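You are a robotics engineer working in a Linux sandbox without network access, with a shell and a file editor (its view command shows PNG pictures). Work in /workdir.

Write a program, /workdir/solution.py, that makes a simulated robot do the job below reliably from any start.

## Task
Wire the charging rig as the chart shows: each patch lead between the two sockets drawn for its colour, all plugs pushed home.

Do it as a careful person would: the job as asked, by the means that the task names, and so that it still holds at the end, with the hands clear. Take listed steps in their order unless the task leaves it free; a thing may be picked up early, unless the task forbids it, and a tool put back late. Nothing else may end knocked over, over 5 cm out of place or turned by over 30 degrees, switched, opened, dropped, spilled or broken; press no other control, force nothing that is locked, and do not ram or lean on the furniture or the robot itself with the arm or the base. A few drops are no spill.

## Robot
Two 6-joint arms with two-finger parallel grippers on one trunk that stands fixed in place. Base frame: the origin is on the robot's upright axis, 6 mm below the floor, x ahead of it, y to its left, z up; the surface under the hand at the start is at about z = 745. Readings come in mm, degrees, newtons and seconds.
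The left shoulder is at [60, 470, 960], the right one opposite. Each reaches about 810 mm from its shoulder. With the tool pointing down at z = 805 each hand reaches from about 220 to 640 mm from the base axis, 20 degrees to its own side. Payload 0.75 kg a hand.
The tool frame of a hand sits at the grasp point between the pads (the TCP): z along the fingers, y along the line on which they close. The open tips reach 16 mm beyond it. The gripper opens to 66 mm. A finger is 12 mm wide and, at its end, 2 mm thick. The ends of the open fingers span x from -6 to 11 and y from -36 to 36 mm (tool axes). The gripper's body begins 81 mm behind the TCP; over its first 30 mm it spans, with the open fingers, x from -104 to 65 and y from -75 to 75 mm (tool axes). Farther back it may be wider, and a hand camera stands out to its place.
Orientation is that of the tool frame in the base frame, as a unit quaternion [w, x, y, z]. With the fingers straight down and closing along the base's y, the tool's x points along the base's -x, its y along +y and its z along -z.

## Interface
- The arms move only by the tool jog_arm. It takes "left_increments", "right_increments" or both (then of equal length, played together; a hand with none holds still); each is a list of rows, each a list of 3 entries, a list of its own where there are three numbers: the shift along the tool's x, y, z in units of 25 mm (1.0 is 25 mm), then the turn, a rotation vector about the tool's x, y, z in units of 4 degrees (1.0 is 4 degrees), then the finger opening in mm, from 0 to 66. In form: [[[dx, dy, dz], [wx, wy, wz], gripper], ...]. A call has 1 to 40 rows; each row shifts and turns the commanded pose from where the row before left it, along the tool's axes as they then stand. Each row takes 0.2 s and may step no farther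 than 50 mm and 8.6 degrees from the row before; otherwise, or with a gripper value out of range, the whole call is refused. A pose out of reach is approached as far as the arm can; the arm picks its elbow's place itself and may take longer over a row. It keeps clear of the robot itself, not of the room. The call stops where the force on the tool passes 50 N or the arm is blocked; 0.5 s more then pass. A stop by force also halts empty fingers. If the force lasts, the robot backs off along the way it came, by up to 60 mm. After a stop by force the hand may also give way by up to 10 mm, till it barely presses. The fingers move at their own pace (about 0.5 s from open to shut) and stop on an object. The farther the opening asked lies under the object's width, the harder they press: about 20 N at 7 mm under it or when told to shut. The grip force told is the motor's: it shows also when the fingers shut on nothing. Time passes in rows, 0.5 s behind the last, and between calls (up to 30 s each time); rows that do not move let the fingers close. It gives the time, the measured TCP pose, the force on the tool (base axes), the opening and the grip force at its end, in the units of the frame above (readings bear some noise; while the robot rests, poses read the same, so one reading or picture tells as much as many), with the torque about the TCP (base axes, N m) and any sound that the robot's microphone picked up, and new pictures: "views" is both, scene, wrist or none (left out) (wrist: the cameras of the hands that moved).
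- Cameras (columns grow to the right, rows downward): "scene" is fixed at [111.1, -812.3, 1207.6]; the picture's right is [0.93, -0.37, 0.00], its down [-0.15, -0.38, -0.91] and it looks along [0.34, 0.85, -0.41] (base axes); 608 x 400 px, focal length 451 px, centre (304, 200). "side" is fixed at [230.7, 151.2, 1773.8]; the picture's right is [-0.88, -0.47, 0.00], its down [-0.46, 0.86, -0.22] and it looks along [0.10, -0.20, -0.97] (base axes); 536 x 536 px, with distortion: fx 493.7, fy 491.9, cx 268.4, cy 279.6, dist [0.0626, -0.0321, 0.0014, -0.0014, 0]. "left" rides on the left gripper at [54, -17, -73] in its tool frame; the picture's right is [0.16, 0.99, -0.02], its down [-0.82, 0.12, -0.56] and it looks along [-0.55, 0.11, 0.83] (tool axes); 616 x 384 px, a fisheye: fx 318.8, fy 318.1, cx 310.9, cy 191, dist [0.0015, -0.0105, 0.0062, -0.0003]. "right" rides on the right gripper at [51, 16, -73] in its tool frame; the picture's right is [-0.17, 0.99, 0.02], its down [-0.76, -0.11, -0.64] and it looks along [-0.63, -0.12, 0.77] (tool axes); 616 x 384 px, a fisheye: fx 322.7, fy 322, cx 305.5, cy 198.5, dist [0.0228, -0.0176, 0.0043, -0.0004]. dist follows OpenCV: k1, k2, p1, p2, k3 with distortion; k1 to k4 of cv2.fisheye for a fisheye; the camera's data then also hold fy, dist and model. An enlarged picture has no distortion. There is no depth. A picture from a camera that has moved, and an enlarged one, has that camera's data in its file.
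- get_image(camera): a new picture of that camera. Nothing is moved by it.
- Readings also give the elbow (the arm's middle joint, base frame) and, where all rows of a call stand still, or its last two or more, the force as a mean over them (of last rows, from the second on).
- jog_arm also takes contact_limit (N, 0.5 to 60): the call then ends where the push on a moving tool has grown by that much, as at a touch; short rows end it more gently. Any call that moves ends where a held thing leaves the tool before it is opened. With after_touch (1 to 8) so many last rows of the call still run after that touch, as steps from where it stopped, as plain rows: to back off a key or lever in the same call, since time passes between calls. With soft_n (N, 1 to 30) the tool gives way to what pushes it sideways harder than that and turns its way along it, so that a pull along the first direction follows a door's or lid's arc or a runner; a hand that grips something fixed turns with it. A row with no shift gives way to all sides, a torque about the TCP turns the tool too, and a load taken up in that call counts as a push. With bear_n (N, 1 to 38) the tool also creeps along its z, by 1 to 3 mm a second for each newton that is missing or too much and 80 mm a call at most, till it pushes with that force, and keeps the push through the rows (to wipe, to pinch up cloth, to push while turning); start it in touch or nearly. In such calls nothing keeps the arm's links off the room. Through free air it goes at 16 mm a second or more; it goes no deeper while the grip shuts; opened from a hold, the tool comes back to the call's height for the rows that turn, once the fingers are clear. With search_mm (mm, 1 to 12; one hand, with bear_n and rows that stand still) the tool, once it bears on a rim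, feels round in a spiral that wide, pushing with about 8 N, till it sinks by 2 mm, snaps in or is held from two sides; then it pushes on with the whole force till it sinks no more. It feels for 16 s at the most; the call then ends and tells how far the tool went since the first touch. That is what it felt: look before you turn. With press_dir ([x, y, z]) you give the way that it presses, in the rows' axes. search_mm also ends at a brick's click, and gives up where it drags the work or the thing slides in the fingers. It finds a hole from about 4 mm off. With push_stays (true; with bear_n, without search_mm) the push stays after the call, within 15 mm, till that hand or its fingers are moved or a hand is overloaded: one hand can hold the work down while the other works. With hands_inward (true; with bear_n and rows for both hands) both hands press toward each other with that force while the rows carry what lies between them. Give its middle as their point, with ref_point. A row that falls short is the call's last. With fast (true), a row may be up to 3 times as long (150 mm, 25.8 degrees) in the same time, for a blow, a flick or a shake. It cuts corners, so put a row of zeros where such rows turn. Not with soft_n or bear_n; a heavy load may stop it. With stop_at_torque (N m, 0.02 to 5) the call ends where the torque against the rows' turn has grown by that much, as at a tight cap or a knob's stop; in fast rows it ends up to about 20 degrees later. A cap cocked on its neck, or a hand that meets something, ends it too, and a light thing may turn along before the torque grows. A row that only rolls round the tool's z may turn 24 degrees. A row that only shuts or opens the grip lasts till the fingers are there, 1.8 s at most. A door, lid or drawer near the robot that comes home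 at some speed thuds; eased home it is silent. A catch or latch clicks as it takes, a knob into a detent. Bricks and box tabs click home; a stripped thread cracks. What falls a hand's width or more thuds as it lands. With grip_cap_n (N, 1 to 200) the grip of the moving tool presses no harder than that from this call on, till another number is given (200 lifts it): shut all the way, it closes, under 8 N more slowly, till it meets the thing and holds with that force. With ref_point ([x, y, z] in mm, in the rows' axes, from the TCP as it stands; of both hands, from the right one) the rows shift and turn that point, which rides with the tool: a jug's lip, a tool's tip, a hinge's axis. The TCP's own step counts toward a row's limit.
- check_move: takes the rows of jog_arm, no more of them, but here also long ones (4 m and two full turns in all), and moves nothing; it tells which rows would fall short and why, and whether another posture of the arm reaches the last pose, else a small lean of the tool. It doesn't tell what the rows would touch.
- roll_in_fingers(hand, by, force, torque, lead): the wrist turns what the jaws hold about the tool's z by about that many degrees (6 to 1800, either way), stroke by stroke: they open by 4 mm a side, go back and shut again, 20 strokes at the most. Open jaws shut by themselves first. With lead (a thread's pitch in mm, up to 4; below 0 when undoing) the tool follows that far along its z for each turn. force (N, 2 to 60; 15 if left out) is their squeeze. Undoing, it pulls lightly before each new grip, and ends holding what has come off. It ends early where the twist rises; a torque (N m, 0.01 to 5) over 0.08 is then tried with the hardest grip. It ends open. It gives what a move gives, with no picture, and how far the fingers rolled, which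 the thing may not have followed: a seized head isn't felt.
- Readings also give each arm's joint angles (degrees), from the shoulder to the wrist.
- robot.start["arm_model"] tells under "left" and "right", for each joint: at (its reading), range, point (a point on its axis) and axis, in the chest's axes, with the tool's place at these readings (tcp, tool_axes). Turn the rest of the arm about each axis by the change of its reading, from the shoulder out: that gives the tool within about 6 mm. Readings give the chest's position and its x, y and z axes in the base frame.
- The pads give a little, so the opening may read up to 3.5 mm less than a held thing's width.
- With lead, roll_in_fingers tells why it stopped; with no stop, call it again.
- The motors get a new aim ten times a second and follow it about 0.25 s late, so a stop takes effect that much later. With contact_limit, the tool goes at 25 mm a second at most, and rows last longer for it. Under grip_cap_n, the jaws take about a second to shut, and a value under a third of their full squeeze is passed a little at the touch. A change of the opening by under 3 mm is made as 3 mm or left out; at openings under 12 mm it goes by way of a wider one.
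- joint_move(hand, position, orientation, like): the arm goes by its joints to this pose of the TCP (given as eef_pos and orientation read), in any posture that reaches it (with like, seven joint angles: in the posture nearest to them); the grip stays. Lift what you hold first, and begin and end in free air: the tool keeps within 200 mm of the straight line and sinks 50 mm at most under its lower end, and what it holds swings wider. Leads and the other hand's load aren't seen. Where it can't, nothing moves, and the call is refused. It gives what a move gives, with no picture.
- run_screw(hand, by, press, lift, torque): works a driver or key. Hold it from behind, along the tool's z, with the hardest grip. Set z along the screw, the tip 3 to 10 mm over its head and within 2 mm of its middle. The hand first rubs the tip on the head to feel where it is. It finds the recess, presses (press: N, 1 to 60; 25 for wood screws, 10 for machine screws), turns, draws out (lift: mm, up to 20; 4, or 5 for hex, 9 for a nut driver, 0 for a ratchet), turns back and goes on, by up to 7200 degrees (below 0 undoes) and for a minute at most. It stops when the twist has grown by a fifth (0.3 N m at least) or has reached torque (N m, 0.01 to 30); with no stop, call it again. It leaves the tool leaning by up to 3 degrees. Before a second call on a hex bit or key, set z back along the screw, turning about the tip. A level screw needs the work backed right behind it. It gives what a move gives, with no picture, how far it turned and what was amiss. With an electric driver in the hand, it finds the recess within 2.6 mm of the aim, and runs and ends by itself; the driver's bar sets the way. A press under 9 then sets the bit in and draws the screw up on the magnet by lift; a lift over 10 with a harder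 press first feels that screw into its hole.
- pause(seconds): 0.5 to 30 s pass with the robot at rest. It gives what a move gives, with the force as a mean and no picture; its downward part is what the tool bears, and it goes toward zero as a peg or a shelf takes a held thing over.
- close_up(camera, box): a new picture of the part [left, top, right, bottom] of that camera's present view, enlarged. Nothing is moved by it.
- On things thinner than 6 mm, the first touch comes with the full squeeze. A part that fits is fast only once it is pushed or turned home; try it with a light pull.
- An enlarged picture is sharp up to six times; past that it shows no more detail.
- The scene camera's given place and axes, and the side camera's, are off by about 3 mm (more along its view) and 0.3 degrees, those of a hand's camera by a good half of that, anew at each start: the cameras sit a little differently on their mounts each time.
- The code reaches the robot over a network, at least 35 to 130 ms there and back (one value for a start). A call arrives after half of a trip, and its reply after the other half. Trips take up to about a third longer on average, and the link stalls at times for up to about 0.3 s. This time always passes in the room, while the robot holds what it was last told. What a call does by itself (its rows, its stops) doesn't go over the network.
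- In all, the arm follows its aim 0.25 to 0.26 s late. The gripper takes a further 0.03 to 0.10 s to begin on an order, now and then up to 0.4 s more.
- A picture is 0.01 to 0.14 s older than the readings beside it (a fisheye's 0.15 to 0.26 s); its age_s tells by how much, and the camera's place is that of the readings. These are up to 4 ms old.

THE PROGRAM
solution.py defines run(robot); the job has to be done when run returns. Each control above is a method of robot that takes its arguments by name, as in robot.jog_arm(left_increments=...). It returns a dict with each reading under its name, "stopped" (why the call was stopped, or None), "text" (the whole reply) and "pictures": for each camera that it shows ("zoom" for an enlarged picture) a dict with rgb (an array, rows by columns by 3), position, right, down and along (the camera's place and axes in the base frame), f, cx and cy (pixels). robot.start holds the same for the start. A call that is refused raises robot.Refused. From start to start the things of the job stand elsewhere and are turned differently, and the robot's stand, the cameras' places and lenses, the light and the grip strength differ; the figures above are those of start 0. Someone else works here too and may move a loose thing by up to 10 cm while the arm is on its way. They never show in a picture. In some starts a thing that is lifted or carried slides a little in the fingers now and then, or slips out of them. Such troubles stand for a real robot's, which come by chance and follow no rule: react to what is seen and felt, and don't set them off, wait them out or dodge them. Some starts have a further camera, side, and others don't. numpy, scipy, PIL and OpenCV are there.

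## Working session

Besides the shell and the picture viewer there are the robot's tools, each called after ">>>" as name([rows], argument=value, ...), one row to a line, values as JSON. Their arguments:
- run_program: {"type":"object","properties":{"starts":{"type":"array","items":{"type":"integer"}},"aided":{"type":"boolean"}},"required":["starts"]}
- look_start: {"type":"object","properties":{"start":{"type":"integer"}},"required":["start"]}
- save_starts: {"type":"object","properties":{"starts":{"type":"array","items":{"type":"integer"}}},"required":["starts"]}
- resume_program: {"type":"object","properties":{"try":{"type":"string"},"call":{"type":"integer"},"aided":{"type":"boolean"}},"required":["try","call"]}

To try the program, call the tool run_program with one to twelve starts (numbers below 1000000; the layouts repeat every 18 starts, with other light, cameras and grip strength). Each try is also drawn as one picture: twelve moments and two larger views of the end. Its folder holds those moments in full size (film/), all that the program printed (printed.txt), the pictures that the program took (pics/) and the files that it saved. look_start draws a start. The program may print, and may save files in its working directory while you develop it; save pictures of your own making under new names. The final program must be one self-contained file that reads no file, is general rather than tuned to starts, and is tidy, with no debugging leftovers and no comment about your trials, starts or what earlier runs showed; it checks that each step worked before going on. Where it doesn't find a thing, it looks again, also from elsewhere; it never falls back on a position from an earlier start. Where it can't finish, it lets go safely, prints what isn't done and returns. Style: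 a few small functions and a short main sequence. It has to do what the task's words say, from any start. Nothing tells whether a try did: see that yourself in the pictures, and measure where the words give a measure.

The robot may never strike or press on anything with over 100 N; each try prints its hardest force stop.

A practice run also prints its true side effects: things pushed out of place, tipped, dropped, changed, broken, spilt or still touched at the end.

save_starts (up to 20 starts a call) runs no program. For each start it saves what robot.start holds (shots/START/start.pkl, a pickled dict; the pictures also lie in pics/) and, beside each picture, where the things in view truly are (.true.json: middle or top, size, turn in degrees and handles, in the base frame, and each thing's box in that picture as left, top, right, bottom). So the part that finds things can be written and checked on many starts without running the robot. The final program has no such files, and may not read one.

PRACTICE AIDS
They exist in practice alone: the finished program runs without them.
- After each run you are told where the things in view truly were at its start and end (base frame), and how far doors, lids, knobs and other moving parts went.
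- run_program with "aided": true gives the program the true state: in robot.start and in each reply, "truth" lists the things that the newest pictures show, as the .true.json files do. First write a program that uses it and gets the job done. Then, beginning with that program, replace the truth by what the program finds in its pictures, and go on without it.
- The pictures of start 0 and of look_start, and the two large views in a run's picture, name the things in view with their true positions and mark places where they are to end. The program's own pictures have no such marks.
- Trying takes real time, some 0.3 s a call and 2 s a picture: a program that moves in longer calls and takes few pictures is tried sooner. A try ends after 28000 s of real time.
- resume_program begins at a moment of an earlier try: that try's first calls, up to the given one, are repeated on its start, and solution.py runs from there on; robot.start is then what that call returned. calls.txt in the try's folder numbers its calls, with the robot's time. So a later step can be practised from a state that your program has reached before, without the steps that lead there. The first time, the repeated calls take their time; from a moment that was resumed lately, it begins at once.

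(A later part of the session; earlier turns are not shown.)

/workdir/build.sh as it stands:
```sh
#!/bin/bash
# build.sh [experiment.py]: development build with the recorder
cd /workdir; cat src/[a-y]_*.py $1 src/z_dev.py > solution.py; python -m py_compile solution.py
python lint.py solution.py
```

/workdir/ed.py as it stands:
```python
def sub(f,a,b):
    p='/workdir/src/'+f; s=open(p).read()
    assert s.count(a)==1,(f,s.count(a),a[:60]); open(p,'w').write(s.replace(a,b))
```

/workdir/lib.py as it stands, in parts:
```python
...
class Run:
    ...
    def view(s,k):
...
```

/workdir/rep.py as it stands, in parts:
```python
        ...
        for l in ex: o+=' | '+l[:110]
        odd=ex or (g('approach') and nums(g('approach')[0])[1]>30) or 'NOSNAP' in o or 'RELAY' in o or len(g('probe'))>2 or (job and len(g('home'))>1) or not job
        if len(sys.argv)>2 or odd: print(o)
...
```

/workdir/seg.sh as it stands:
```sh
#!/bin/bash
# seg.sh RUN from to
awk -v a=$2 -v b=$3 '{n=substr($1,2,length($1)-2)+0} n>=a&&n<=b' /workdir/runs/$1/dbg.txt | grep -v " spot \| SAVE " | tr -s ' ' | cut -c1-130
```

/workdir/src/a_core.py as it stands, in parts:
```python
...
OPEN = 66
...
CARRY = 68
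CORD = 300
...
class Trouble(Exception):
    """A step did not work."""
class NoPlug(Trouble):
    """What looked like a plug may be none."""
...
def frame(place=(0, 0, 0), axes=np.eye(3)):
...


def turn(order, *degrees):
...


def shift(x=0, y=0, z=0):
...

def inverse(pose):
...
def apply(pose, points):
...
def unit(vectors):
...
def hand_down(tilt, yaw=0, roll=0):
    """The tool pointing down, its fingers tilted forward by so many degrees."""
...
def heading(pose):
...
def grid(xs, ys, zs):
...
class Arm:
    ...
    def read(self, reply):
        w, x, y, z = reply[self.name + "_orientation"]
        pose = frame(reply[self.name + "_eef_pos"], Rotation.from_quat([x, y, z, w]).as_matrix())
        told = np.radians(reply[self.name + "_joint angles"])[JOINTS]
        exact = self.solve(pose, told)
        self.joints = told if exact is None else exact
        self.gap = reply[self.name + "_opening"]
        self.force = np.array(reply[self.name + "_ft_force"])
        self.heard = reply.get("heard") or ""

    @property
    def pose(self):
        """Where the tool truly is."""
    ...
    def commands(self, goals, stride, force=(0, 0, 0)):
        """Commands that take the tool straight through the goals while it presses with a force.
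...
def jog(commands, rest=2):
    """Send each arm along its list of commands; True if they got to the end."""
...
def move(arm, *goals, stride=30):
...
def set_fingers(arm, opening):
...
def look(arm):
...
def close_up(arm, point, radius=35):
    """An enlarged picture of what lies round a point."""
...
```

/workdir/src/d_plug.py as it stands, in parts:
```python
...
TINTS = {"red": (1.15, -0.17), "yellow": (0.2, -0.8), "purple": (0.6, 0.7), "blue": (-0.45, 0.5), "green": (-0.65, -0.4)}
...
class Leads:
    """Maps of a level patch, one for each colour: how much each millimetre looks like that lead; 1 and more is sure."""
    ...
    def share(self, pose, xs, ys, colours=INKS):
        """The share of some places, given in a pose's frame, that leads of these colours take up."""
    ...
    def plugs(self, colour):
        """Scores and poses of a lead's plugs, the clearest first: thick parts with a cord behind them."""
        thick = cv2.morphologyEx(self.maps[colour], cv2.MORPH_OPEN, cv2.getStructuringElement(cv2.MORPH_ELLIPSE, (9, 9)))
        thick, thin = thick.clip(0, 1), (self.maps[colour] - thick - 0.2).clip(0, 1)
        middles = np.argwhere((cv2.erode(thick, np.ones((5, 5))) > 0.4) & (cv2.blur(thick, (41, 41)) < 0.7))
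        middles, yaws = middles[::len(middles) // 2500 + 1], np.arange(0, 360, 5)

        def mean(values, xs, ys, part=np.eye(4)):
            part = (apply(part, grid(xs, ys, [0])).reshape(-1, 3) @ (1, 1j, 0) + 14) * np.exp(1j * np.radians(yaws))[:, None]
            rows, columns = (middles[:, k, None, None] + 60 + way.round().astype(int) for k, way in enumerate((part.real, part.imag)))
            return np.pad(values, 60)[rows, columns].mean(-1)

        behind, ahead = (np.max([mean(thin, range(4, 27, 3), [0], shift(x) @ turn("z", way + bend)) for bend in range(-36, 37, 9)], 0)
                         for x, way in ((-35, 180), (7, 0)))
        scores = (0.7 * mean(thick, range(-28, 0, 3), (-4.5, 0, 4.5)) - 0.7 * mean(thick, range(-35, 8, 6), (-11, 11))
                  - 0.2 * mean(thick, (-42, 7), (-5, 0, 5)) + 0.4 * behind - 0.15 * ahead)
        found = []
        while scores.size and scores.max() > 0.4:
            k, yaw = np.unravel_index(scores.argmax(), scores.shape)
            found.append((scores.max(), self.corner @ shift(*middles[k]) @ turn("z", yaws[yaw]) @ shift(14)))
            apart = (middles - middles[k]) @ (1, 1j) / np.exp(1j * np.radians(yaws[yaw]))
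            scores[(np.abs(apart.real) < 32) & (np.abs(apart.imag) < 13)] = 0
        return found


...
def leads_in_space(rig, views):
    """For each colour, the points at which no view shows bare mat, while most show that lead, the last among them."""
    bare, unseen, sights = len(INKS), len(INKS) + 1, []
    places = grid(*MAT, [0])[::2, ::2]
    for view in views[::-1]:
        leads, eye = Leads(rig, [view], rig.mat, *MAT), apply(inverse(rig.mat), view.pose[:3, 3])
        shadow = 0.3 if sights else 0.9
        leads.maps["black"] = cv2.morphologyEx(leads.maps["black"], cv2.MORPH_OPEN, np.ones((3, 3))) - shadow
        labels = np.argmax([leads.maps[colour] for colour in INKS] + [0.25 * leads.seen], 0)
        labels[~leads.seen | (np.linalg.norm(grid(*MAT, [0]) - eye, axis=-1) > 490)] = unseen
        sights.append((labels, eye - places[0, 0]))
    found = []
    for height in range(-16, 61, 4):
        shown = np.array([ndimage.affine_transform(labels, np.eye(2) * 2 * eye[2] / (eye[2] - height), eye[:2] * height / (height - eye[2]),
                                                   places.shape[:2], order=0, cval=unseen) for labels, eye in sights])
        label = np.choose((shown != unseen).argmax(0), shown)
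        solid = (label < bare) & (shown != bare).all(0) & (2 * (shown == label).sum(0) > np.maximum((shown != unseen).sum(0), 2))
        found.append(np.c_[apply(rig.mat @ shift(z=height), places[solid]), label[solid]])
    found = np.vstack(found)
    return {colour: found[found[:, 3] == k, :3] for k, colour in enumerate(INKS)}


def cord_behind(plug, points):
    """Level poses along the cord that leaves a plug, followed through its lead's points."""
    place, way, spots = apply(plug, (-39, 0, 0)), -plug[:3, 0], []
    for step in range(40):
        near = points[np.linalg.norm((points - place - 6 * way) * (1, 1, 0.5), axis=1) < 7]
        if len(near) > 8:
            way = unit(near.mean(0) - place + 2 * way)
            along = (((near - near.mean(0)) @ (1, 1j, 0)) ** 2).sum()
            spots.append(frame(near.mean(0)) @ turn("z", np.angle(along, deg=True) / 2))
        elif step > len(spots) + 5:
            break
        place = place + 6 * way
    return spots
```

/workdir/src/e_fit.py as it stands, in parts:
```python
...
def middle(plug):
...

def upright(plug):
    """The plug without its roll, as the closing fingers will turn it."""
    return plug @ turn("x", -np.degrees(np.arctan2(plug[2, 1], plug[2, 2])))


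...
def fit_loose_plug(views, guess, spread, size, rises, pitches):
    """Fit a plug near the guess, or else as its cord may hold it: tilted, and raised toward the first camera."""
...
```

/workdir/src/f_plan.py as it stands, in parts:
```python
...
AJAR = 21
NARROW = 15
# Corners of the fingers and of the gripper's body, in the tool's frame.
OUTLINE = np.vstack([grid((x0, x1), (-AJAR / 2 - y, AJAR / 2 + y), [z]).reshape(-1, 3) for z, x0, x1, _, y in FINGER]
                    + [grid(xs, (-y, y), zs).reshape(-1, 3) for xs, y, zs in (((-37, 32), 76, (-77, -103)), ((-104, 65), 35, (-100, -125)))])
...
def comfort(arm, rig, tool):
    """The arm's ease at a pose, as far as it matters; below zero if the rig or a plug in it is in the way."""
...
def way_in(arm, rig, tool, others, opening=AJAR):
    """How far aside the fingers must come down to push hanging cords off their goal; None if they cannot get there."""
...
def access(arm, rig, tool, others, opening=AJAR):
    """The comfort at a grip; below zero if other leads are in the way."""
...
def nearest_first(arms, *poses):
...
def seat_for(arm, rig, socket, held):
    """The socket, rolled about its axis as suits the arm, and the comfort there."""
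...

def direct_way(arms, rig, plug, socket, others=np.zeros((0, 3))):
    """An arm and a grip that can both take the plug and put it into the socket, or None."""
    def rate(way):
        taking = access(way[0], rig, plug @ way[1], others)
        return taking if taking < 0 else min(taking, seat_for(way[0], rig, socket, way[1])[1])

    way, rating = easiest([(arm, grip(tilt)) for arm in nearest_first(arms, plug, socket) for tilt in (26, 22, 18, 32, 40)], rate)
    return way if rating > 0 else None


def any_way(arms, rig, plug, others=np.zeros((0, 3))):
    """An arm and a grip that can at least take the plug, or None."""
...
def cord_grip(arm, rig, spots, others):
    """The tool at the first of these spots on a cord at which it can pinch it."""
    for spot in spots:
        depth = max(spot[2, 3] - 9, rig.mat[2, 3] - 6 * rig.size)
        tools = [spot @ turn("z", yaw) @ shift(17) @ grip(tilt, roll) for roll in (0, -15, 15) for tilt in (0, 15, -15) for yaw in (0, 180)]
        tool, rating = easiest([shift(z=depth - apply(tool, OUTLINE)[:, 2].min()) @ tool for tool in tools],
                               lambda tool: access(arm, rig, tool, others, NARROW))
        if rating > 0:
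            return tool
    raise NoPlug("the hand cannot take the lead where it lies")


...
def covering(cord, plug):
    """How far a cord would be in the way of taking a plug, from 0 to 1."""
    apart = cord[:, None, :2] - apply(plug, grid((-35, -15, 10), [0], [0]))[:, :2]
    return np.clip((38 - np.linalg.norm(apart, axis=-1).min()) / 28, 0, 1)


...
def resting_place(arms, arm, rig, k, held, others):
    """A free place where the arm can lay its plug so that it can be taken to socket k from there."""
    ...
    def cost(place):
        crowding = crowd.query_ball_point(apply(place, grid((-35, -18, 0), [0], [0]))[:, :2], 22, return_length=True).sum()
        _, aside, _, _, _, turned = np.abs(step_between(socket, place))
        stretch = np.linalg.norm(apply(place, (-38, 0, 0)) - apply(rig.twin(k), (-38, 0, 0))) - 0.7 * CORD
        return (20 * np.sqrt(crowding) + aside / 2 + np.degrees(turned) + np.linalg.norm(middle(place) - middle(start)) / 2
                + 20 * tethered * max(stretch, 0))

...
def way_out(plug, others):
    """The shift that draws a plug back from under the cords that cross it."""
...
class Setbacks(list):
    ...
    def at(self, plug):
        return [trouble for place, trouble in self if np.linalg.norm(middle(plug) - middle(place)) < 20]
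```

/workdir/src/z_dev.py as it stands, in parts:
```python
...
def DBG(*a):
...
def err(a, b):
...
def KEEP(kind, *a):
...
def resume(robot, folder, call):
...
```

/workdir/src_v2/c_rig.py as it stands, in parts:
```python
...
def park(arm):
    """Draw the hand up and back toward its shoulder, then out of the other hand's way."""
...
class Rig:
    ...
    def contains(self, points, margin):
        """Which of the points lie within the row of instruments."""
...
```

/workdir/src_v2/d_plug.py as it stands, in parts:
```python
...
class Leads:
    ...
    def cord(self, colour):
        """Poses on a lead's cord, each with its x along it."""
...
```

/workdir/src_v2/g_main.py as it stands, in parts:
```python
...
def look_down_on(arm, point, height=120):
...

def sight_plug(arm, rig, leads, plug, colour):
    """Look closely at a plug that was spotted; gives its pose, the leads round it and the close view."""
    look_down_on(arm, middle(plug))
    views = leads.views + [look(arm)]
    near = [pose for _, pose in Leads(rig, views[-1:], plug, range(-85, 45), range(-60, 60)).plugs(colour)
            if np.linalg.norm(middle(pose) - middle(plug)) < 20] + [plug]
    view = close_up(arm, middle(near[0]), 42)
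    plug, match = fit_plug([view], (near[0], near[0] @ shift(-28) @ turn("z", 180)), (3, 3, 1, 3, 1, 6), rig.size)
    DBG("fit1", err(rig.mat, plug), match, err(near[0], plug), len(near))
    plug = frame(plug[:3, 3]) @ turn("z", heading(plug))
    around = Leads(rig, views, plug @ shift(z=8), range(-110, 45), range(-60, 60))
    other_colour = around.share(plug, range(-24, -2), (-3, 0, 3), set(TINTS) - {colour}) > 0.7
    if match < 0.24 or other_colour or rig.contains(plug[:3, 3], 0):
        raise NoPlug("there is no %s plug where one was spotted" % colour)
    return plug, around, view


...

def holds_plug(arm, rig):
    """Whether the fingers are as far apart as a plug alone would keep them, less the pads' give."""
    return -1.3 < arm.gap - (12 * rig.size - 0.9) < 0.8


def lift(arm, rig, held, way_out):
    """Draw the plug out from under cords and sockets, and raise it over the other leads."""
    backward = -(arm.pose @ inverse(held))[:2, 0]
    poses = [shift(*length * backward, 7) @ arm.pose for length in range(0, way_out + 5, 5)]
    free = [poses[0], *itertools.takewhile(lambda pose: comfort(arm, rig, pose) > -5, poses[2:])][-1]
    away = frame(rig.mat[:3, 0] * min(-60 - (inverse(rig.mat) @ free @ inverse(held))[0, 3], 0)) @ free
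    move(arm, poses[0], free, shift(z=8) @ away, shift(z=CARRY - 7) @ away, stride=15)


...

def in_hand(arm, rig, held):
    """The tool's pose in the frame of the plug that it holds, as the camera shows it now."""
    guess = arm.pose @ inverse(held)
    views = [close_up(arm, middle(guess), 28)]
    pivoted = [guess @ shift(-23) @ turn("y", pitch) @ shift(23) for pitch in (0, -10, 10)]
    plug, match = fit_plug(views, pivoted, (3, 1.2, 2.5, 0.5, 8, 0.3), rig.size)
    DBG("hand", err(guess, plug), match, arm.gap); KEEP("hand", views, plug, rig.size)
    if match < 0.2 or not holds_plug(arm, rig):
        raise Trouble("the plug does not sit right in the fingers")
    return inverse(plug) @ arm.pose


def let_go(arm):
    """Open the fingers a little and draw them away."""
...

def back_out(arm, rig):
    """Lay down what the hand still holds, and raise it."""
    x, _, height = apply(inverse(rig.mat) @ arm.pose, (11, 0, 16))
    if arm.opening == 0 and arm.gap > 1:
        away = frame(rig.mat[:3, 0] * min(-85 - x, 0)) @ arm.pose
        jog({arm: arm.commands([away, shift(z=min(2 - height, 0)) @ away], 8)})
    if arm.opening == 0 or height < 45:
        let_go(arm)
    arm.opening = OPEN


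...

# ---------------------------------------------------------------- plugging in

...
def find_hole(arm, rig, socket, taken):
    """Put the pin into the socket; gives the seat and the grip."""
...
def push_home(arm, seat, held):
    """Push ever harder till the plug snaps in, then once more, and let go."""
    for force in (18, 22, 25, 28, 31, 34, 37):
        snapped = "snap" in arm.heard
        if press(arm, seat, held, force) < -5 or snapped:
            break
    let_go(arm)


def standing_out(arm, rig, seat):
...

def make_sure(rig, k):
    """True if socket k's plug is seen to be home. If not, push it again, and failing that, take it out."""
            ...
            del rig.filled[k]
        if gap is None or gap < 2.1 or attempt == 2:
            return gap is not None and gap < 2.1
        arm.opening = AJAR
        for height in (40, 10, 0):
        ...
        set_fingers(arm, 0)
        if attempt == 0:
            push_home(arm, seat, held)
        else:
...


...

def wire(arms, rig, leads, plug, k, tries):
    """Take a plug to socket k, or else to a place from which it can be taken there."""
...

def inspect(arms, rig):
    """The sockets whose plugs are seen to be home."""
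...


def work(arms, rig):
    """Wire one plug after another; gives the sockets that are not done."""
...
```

View /workdir/tmp/m1.png

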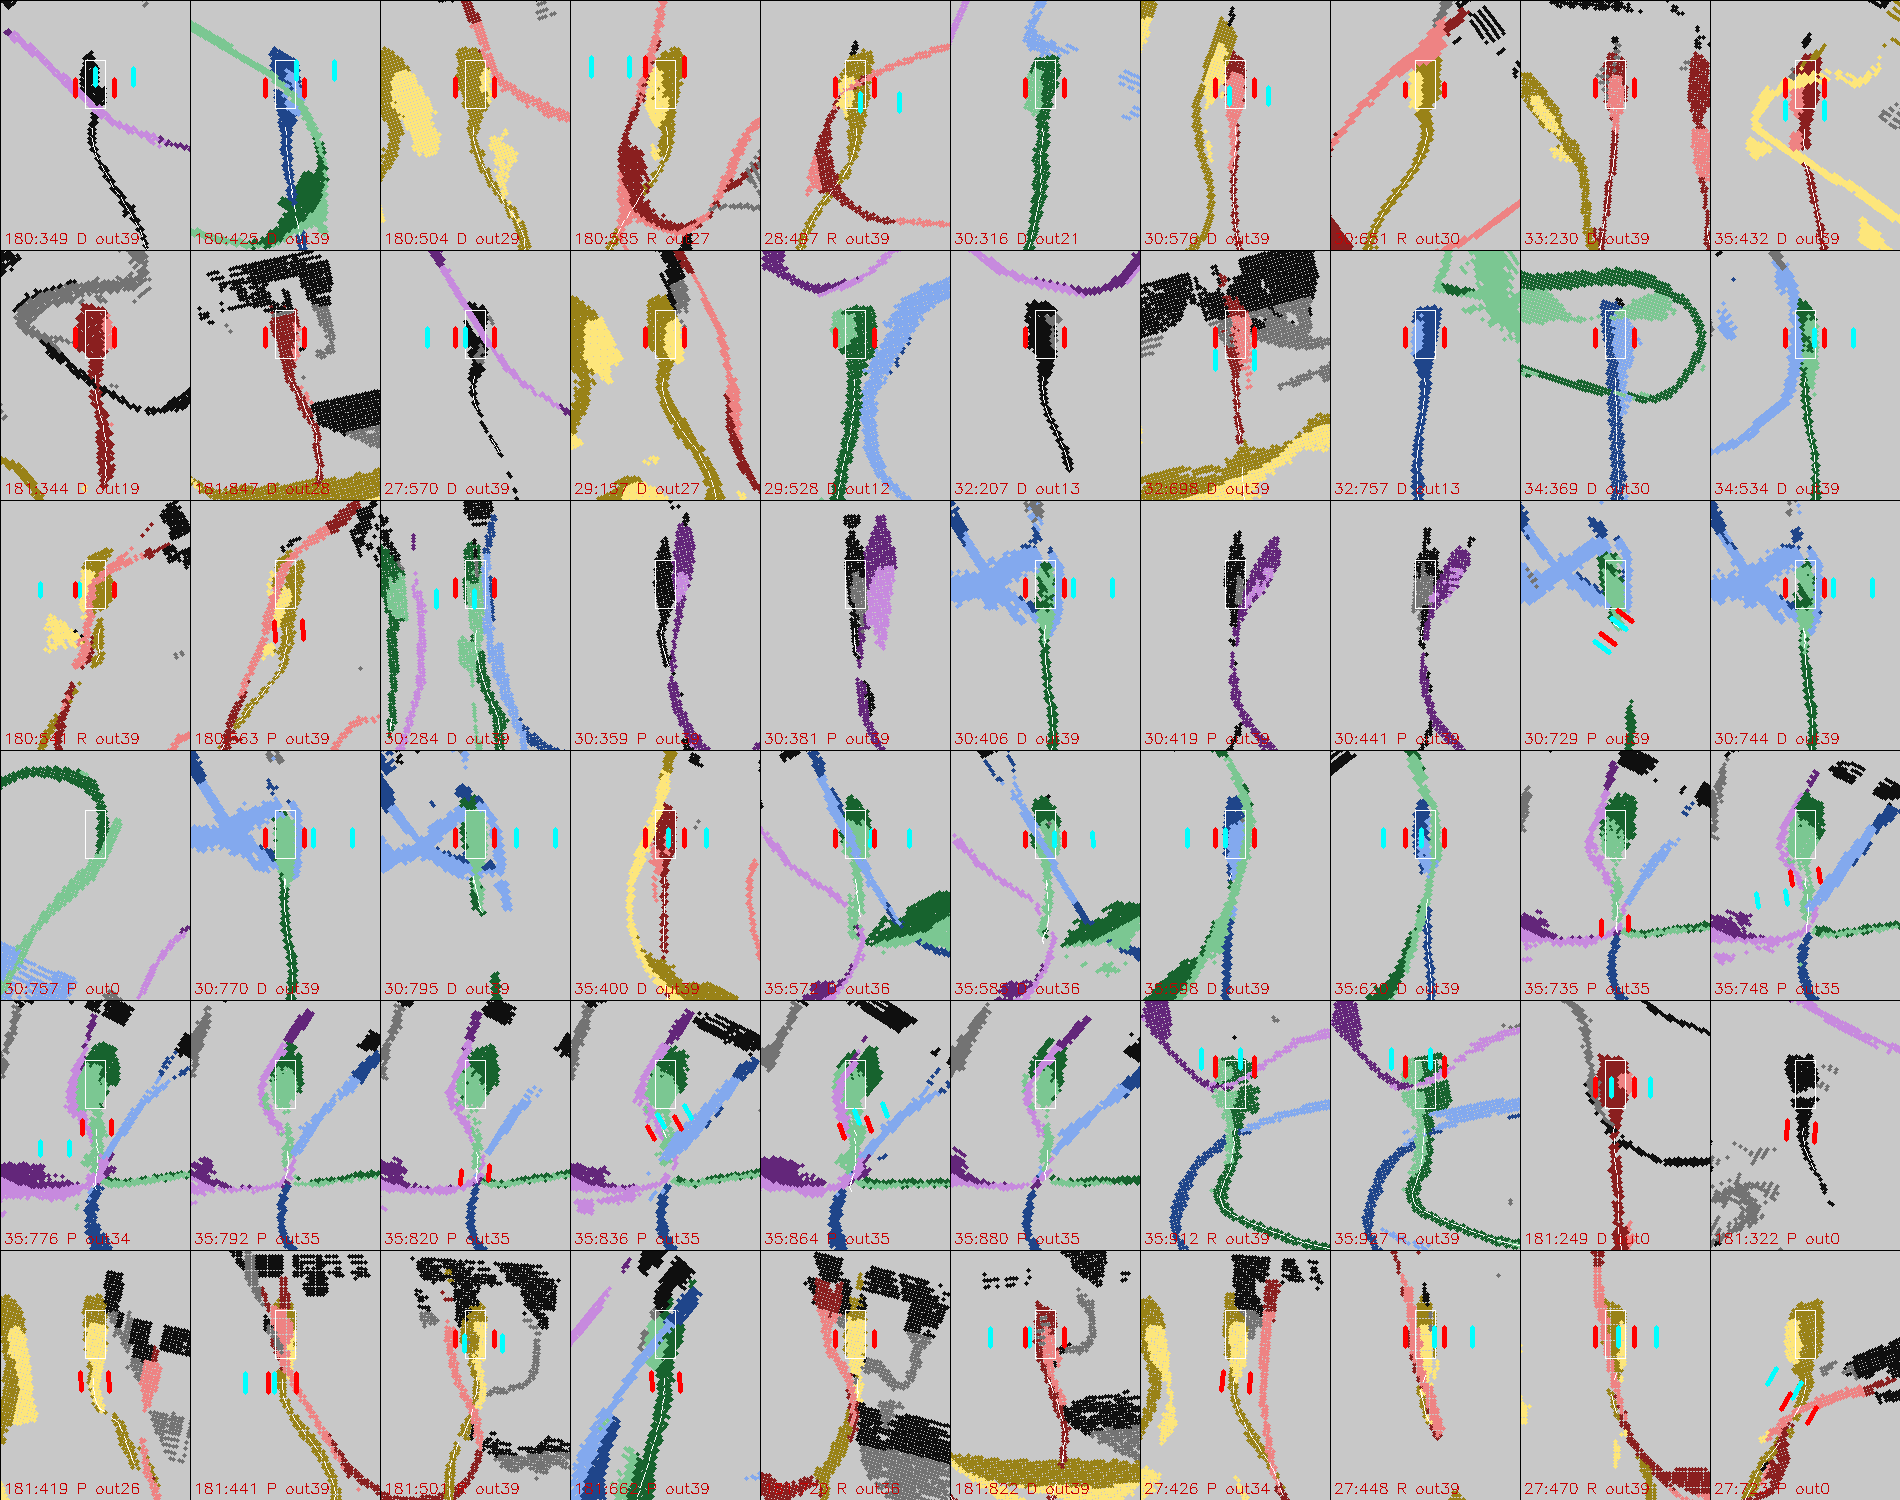

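```bash
cd /workdir && python - <<'E'
from ed import sub
s=open('src/g_main.py').read()
a=s.index('def sight_plug'); b=s.index('def holds_plug')
s=s[:a]+'''class Sighting:
    """A close look at a plug that was spotted: its pose, its cord, and the points of its own lead and of the others."""

    def __init__(self, arm, rig, leads, spotted, colour):
        views = list(leads.views)
        for x, y, _ in apply(inverse(rig.mat) @ spotted, grid((-90, -15), [0], [0])):
            look_down_on(arm, apply(rig.mat, (np.clip(x, -220, -25), y, 0)))
            views.append(look(arm))
        space, top = leads_in_space(rig, views), Leads(rig, views[-1:], spotted, range(-95, 65), range(-80, 80))
        self.own, self.others = space.pop(colour), np.vstack(list(space.values()))
        flat = min((plug for _, plug in top.plugs(colour) if apart(plug, spotted) < 40), key=lambda plug: apart(plug, spotted), default=spotted)
        self.view = close_up(arm, middle(flat), 42)
        rise = height_on_sight(self.view, middle(flat), self.own)
        plug, match = fit_loose_plug([self.view], flat, (3, 3, 1, 3, 1, 6), rig.size, [rise], (0, 24))
        DBG("fit1", err(rig.mat, plug), match, err(flat, plug), flat is spotted, rise)
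        self.plug, self.clear, self.cord = upright(plug), match > 0.24, cord_behind(plug, self.own)
        if (top.share(plug, range(-24, -2), (-3, 0, 3), set(TINTS) - {colour}) > 0.7 or rig.contains(plug[:3, 3], 0)
                or any(apart(plug, rig.sockets[k]) < 18 for k in rig.filled)):
            raise NoPlug("there is no loose %s plug where one was spotted" % colour)


def measure_plug(arm, rig, seen, held):
    """The plug's exact pose, with the help of a second view from just above it."""
    arm.opening = AJAR
    move(arm, shift(z=52) @ seen.plug @ shift(-20) @ held)
    views = [seen.view, close_up(arm, middle(seen.plug), 40)]
    plug, match = fit_loose_plug(views, seen.plug, (2, 2, 2.5, 10, 5, 4), rig.size, (0, 12), [0])
    DBG("fit2", err(rig.mat, plug), match); KEEP("lying", views, plug, rig.size)
    if match < 0.22:
        raise NoPlug("the plug does not show clearly")
    return upright(plug)


def come_down(arm, rig, goal, others):
    """Lower the fingers beside any hanging cord, line them up over the goal and shut them there; gives the way back."""
    aside, clear = way_in(arm, rig, goal, others, arm.opening), arm.opening - 9
    if aside is None:
        raise Trouble("another lead is in the fingers' way")
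    behind = shift(*3 * unit(goal[:2, 0])) @ goal
    landing = frame(aside) @ goal if aside.any() else behind
    move(arm, shift(z=52) @ landing, shift(z=clear + 12) @ landing, stride=8)
    move(arm, shift(z=clear + 5) @ landing, stride=8)
    for height in (4, 3, 2, 1, 0):
        move(arm, shift(z=clear + height) @ behind, stride=8)
        if abs((inverse(goal) @ arm.pose)[1, 3]) < 1.5:
            break
    jog({arm: arm.commands([shift(z=0.6 * clear) @ behind], 5)})
    for press in (0, 5, 10):
        jog({arm: arm.commands([goal], 5, np.array([0, 0, -press]))})
        miss = arm.pose[:3, 3] - goal[:3, 3]
        if miss[2] < 1.2 and np.linalg.norm(miss) < 5:
            break
    DBG("down", miss @ turn("z", heading(goal) + 180)[:3, :3], arm.force, press, aside)
    if miss[2] > 3.5 or np.linalg.norm(miss) > 8:
        raise Trouble("something is in the fingers' way")
    set_fingers(arm, 0)
    DBG("gap", arm.gap, rig.size)
    return aside


def take(arm, rig, seen, held):
    """Grip a lying plug and lift it; gives the tool's pose in the plug's frame."""
    plug = measure_plug(arm, rig, seen, held)
    goal = plug @ held
    mat = apply(plug, grid((-26, 0), (-6, 6), (-6, 6)) * rig.size)[..., 2].min()
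    goal = shift(z=max(mat + 0.5 - apply(goal, OUTLINE)[:, 2].min(), 0)) @ goal
    if max(comfort(arm, rig, goal @ shift(back)) for back in (0, 4)) < -5:
        raise Trouble("the hand cannot get at the plug")
    aside = come_down(arm, rig, goal, seen.others)
    if not holds_plug(arm, rig):
        set_fingers(arm, AJAR)
        raise Trouble("the fingers did not close on the plug alone")
    held = inverse(plug) @ arm.pose
    held = shift(held[0, 3], 0, held[2, 3]) @ hand_down(np.degrees(np.arctan2(held[0, 2], -held[2, 2])))
    lift(arm, rig, seen, held, aside)
    return held


def pinch(arm, rig, seen, tries):
    """Lift a plug by its cord, farther back with each try; gives the tool's pose in the frame of the plug as it will lie."""
    goal, others = cord_grip(arm, rig, seen.cord[tries:tries + 18] + seen.cord[:tries], seen.others)
    DBG("NOTE pinch", arm.name, err(seen.plug, goal @ inverse(hand_down(0))), len(others) > 0)
    arm.opening = NARROW
    move(arm, shift(z=115) @ goal, shift(z=70) @ goal)
    aside = come_down(arm, rig, goal, others)
    if not 1 < arm.gap < 5:
        set_fingers(arm, AJAR)
        raise NoPlug("the fingers did not find the cord")
    held = inverse(shift(*seen.plug[:2, 3], apply(goal, OUTLINE)[:, 2].min() + 4) @ turn("z", heading(seen.plug))) @ arm.pose
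    lift(arm, rig, seen, held, aside)
    return held


'''+s[b:]
a=s.index('def lift('); b=s.index('def in_hand')
s=s[:a]+'''def lift(arm, rig, seen, held, aside):
    """Draw the plug out from under cords and sockets, and raise it over the other leads.

    A loop that lies beyond the mat is hoisted clear of the things that stand there.
    """
    outward = aside + way_out(frame(aside) @ seen.plug, seen.others)
    DBG("approach", np.linalg.norm(aside), np.linalg.norm(outward - aside))
    poses = [frame(part * outward + (0, 0, 7)) @ arm.pose for part in np.linspace(0, 1, 6)]
    free = [poses[0], *itertools.takewhile(lambda pose: comfort(arm, rig, pose) > -5, poses[1:])][-1]
    away = frame(rig.mat[:3, 0] * min(-60 - (inverse(rig.mat) @ free @ inverse(held))[0, 3], 0)) @ free
    top = shift(z=rig.mat[2, 3] + CARRY - (away @ inverse(held))[2, 3]) @ away
    move(arm, poses[0], free, shift(z=8) @ away, top, stride=15)
    if any(abs((inverse(rig.mat) @ spot)[1, 3]) > 415 for spot in seen.cord):
        DBG("NOTE hoist")
        move(arm, frame(np.mean(seen.cord, 0)[:3, 3] + (0, 0, 0.8 * CORD), top[:3, :3]), stride=15)


def carry(arm, rig, goal, held):
    """Take the plug over the other leads to a pose."""
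    move(arm, shift(z=rig.mat[2, 3] + CARRY - goal[2, 3]) @ goal @ held, goal @ held, stride=15)


'''+s[b:]
a=s.index('def back_out('); b=s.index('# ---------------------------------------------------------------- plugging in')
s=s[:a]+'''def lay_down(arms, arm, rig, k, seen, held):
    """Lay the plug where it can be taken to socket k from."""
    crowd = np.vstack([seen.others, seen.own[np.linalg.norm(seen.own - middle(seen.plug), axis=1) > 70]])
    place = resting_place(arms, arm, rig, k, held, crowd)
    carry(arm, rig, shift(z=10) @ place, held)
    jog({arm: arm.commands([shift(z=1) @ place @ held], 4)})
    let_go(arm)


def unhook(arm, rig):
    """Let a loop of cord drop off the fingers: shut them and give it slack."""
    DBG("NOTE unhook", arm.name)
    set_fingers(arm, 0)
    poses = [frame(rig.mat[:3, 0] * length) @ arm.pose for length in (10, 20, 30, 40)]
    jog({arm: arm.commands(itertools.takewhile(lambda pose: comfort(arm, rig, pose) > -5, poses), 10)})
    set_fingers(arm, NARROW)


def back_out(arm, rig):
    """Lay down what the hand still holds, free the hand and raise it."""
    x, _, height = apply(inverse(rig.mat) @ arm.pose, (11, 0, 16))
    if arm.opening == 0 and arm.gap > 1:
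        away = frame(rig.mat[:3, 0] * (np.clip(x, -130, -85) - x)) @ arm.pose
        jog({arm: arm.commands([away, shift(z=min(2 - height, 0)) @ away], 8)})
    if arm.opening == 0 or height < 45:
        let_go(arm)
    elif arm.stopped:
        unhook(arm, rig)
    arm.opening = OPEN


'''+s[b:]
a=s.index('def wire('); b=s.index('def inspect(')
s=s[:a]+'''def plug_in(arm, rig, k, held, regrip):
    carry(arm, rig, seat_for(arm, rig, rig.sockets[k], held)[0] @ shift(-35), held)
    seat, held = find_hole(arm, rig, rig.sockets[k], held)
    rig.filled[k] = arm, seat, regrip
    make_sure(rig, k, push_home(arm, seat, held))


def wire(arms, rig, leads, plug, k, tries):
    """Take a plug to socket k, or else to a place from which it can be taken there."""
    socket = rig.sockets[k]
    arm = (direct_way(arms, rig, plug, socket) or any_way(arms, rig, plug) or nearest_first(arms, plug))[0]
    park(arms[arm is arms[0]])
    seen = Sighting(arm, rig, leads, plug, rig.colours[k])
    direct = way = None
    if seen.clear and tries % 3 < 2:
        direct = direct_way([arm], rig, seen.plug, socket, seen.others)
        way = direct or any_way([arm], rig, seen.plug, seen.others)
    elif not tries:
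        raise NoPlug("the plug does not show clearly")
    DBG("JOB", rig.colours[k], k, arm.name, bool(direct), err(rig.mat, seen.plug), np.degrees(np.arctan2(way[1][0, 2], -way[1][2, 2])) if way else 99)
    held = take(arm, rig, seen, way[1]) if way else pinch(arm, rig, seen, tries)
    if direct:
        plug_in(arm, rig, k, held, way[1])
    else:
        lay_down(arms, arm, rig, k, seen, held)


'''+s[b:]
open('src/g_main.py','w').write(s)
sub('g_main.py','''then once more, and let go."""''','''then once more, and let go; True if it was heard to snap."""''')
sub('g_main.py','''< -5 or snapped:
            break
    let_go(arm)
''','''< -5 or snapped:
            break
    let_go(arm)
    return snapped
''')
sub('g_main.py','def make_sure(rig, k):','def make_sure(rig, k, snapped=True):')
sub('g_main.py','''        if gap is None or gap < 2.1 or attempt == 2:
            return gap is not None and gap < 2.1
''','''        home = gap is not None and gap < (2.1 if snapped else 1.3)
        if home or gap is None or attempt == 2:
            return home
''')
sub('g_main.py','''        if attempt == 0:
            push_home(arm, seat, held)''','''        if attempt == 0:
            snapped |= push_home(arm, seat, held)''')
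sub('a_core.py','''        self.heard = reply.get("heard") or ""
''','''        self.heard = reply.get("heard") or ""
        self.stopped = reply.get("stopped")
''')
sub('e_fit.py','''def upright(plug):''','''def apart(first, second):
    return np.linalg.norm(middle(first) - middle(second))


def upright(plug):''')
sub('d_plug.py','''def cord_behind''','''def height_on_sight(view, place, points):
    """How far the points that hide a place from a view lie before it."""
    sight = unit(view.pose[:3, 3] - place)
    on_sight = points[np.linalg.norm(np.cross(points - place, sight), axis=1) < 3]
    return max(np.median(np.r_[(on_sight - place) @ sight, 0]), 0)


def cord_behind''')
sub('d_plug.py','shadow = 0.3 if sights else 0.9','shadow = 0.3 if eye[2] > 225 else 0.9')
sub('d_plug.py','''            apart = (middles - middles[k]) @ (1, 1j) / np.exp(1j * np.radians(yaws[yaw]))
            scores[(np.abs(apart.real) < 32) & (np.abs(apart.imag) < 13)] = 0''','''            offset = (middles - middles[k]) @ (1, 1j) / np.exp(1j * np.radians(yaws[yaw]))
            scores[(np.abs(offset.real) < 32) & (np.abs(offset.imag) < 13)] = 0''')
sub('f_plan.py','''    apart = cord[:, None, :2] - apply(plug, grid((-35, -15, 10), [0], [0]))[:, :2]
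    return np.clip((38 - np.linalg.norm(apart, axis=-1).min()) / 28, 0, 1)''','''    offsets = cord[:, None, :2] - apply(plug, grid((-35, -15, 10), [0], [0]))[:, :2]
    return np.clip((38 - np.linalg.norm(offsets, axis=-1).min()) / 28, 0, 1)''')
sub('f_plan.py','if np.linalg.norm(middle(plug) - middle(place)) < 20]','if apart(plug, place) < 20]')
sub('f_plan.py','''        return (20 * np.sqrt(crowding) + aside / 2 + np.degrees(turned) + np.linalg.norm(middle(place) - middle(start)) / 2
                + 20 * tethered * max(stretch, 0))''','''        return 20 * np.sqrt(crowding) + aside / 2 + np.degrees(turned) + apart(place, start) / 2 + 20 * tethered * max(stretch, 0)''')
sub('f_plan.py','''    """The tool at the first of these spots on a cord at which it can pinch it."""
    for spot in spots:
        depth = max(spot[2, 3] - 9, rig.mat[2, 3] - 6 * rig.size)''','''    """The tool at the first of these spots on a cord that it can pinch, if possible a free one, and the points it avoids."""
    for avoided, spot in itertools.product((others, NOTHING), spots):
        depth = max(spot[2, 3] - 10, rig.mat[2, 3] - 7)''')
sub('f_plan.py','''access(arm, rig, tool, others, NARROW))
        if rating > 0:
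            return tool
''','''access(arm, rig, tool, avoided, NARROW))
        if rating > 0:
            return tool, avoided
''')
sub('f_plan.py','NARROW = 15\n','NARROW = 15\nNOTHING = np.zeros((0, 3))\n')
s=open('src/f_plan.py').read().replace('others=np.zeros((0, 3))','others=NOTHING'); open('src/f_plan.py','w').write(s)
E
./build.sh; grep -n "heard" runs/025_start28/dbg.txt | head -2; grep -h "push" runs/025_start28/dbg.txt | head -4 | cut -c1-200
```

```text
unused: ['_', 'restore', 'resume', 'scene_zoom']
[122] push 14 [-4.9  0.5 -0.9 -0.1 -0.5 -0.5] [-7.8 -0.9 -4.6] 10.10 
[123] push 18 [-2.   0.8 -0.8 -0.2 -0.2 -0. ] [-13.6   1.9  -1.8] 10.10 
[124] push 22 [ 1.7  0.8 -1.1 -0.3 -0.3 -0. ] [-20.5   3.2  -1.5] 10.10 snap
[125] push 25 [ 1.9  0.6 -1.7  0.1  0.5  0.2] [-32.3   7.6   3.2] 10.10 
```

```bash
cd /workdir && python - <<'E'
from ed import sub
sub('g_main.py','''            break
    let_go(arm)
    return snapped
''','''            break
    snapped |= "snap" in arm.heard
    let_go(arm)
    return snapped
''')
sub('f_plan.py','rig.mat[2, 3] - 7)','rig.mat[2, 3] - 6 * rig.size)')
E
cat > x_go.py <<'E'


BASE = '025_start35'
def run(robot):
    global ROUNDS
    ROUNDS = 7
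    arms, rig, held = resume(robot, BASE, 961)
    print(work(arms, rig))
    for a in arms: park(a)
E
./build.sh x_go.py
```

```text
unused: ['_', 'restore', 'scene_zoom']
```

>>> resume_program(try="025_start35", call=961)

```text
start 35: the program ran to its end; ended at 1914 s after 93 calls; force stops 1, the hardest at 61 N; side effects: none; picture: runs/028_start35/film.png
truly, at the start (base frame, mm): red patch lead middle [362.0, 126.0, 744.0]; red patch plug middle [446.0, 185.0, 746.0], turned -70.0 degrees; red patch plug middle [464.0, 136.0, 746.0], turned -70.0 degrees; yellow patch lead middle [302.0, 231.0, 743.0]; yellow patch plug middle [391.0, 290.0, 746.0], turned -71.0 degrees; yellow patch plug middle [408.0, 241.0, 746.0], turned -71.0 degrees; purple patch lead middle [409.0, -149.0, 744.0]; purple patch plug middle [490.0, -87.0, 746.0], turned -66.0 degrees; purple patch plug middle [509.0, -134.0, 746.0], turned -67.0 degrees; black patch lead middle [336.0, 52.0, 744.0]; black patch plug middle [442.0, 33.0, 746.0], turned -114.0 degrees; black patch plug middle [421.0, -14.0, 746.0], turned -114.0 degrees; blue patch lead middle [425.0, -292.0, 743.0]; blue patch plug middle [525.0, -269.0, 746.0], turned -92.0 degrees; blue patch plug middle [524.0, -321.0, 746.0], turned -92.0 degrees; green patch lead middle [419.0, -215.0, 744.0]
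truly, at the end (base frame, mm): red patch lead middle [437.0, 180.0, 765.0]; red patch plug middle [508.0, 276.0, 785.0], turned -82.0 degrees; red patch plug middle [521.0, 165.0, 785.0], turned -83.0 degrees; yellow patch lead middle [468.0, 166.0, 803.0]; yellow patch plug middle [512.0, 234.0, 785.0], turned -83.0 degrees; yellow patch plug middle [536.0, 36.0, 785.0], turned -84.0 degrees; purple patch lead middle [461.0, -95.0, 763.0]; purple patch plug middle [541.0, -13.0, 785.0], turned -83.0 degrees; purple patch plug middle [554.0, -124.0, 785.0], turned -83.0 degrees; black patch lead middle [444.0, 26.0, 766.0]; black patch plug middle [527.0, 108.0, 785.0], turned -84.0 degrees; black patch plug middle [549.0, -79.0, 785.0], turned -84.0 degrees; blue patch lead middle [476.0, -255.0, 776.0]; blue patch plug middle [559.0, -168.0, 785.0], turned -83.0 degrees; blue patch plug middle [572.0, -278.0, 785.0], turned -83.0 degrees; green patch lead middle [522.0, -261.0, 770.0]
[]
```

```bash
cd /workdir; ./seg.sh 028_start35 0 140 | grep -v "home \|push " | head -70
```

```text
[1] STOP stopped in row 3 (right hand): the force on the tool passed its limit at 61 N (the readings are from after the stop); the
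[1] TROUBLE a move was cut short
[1] NOTE unhook left
[4] NOTE unhook right
[16] costs 9:0.47
[22] fit1 [-120.9 -116.7 -2.4 -8.2 -10.3 101.9] 0.30 [ 3.6 -4.2 -2.4 -11.5 0.8 -7.7] False 4.27
[22] JOB green 9 right True [-120.9 -116.7 -2.4 0. -0. 102.3] 26.00
[24] fit2 [-123.9 -116.6 3.5 -8.3 4.3 99.9] 0.30
[29] down [-2.15 1.71 -1.62] [-5.6 -4. 2.7] 0 [0. 0. 0.]
[30] gap 11.00 1.03
[30] approach 0.00 30.89
[33] hand [ 1.6 -0.2 -4.1 0.2 6.4 -0. ] 0.42 11.00
[38] aimed [-19.5 -0.2 -0.3 0.2 0.4 -0.7] [-0.8 -0.9 -3.3]
[39] probe [-13.8 0.5 -2.2 -0.6 1. 0.2] [-17.7 -6.7 10.1]
[93] cpu 42.40
```

```bash
cd /workdir && ./build.sh && sed -i "s/nums(g('approach')\[0\])\[1\]>30/nums(g('approach')[0])[0]>0/" rep.py
```

```text
unused: ['_', 'restore', 'resume', 'scene_zoom']
```

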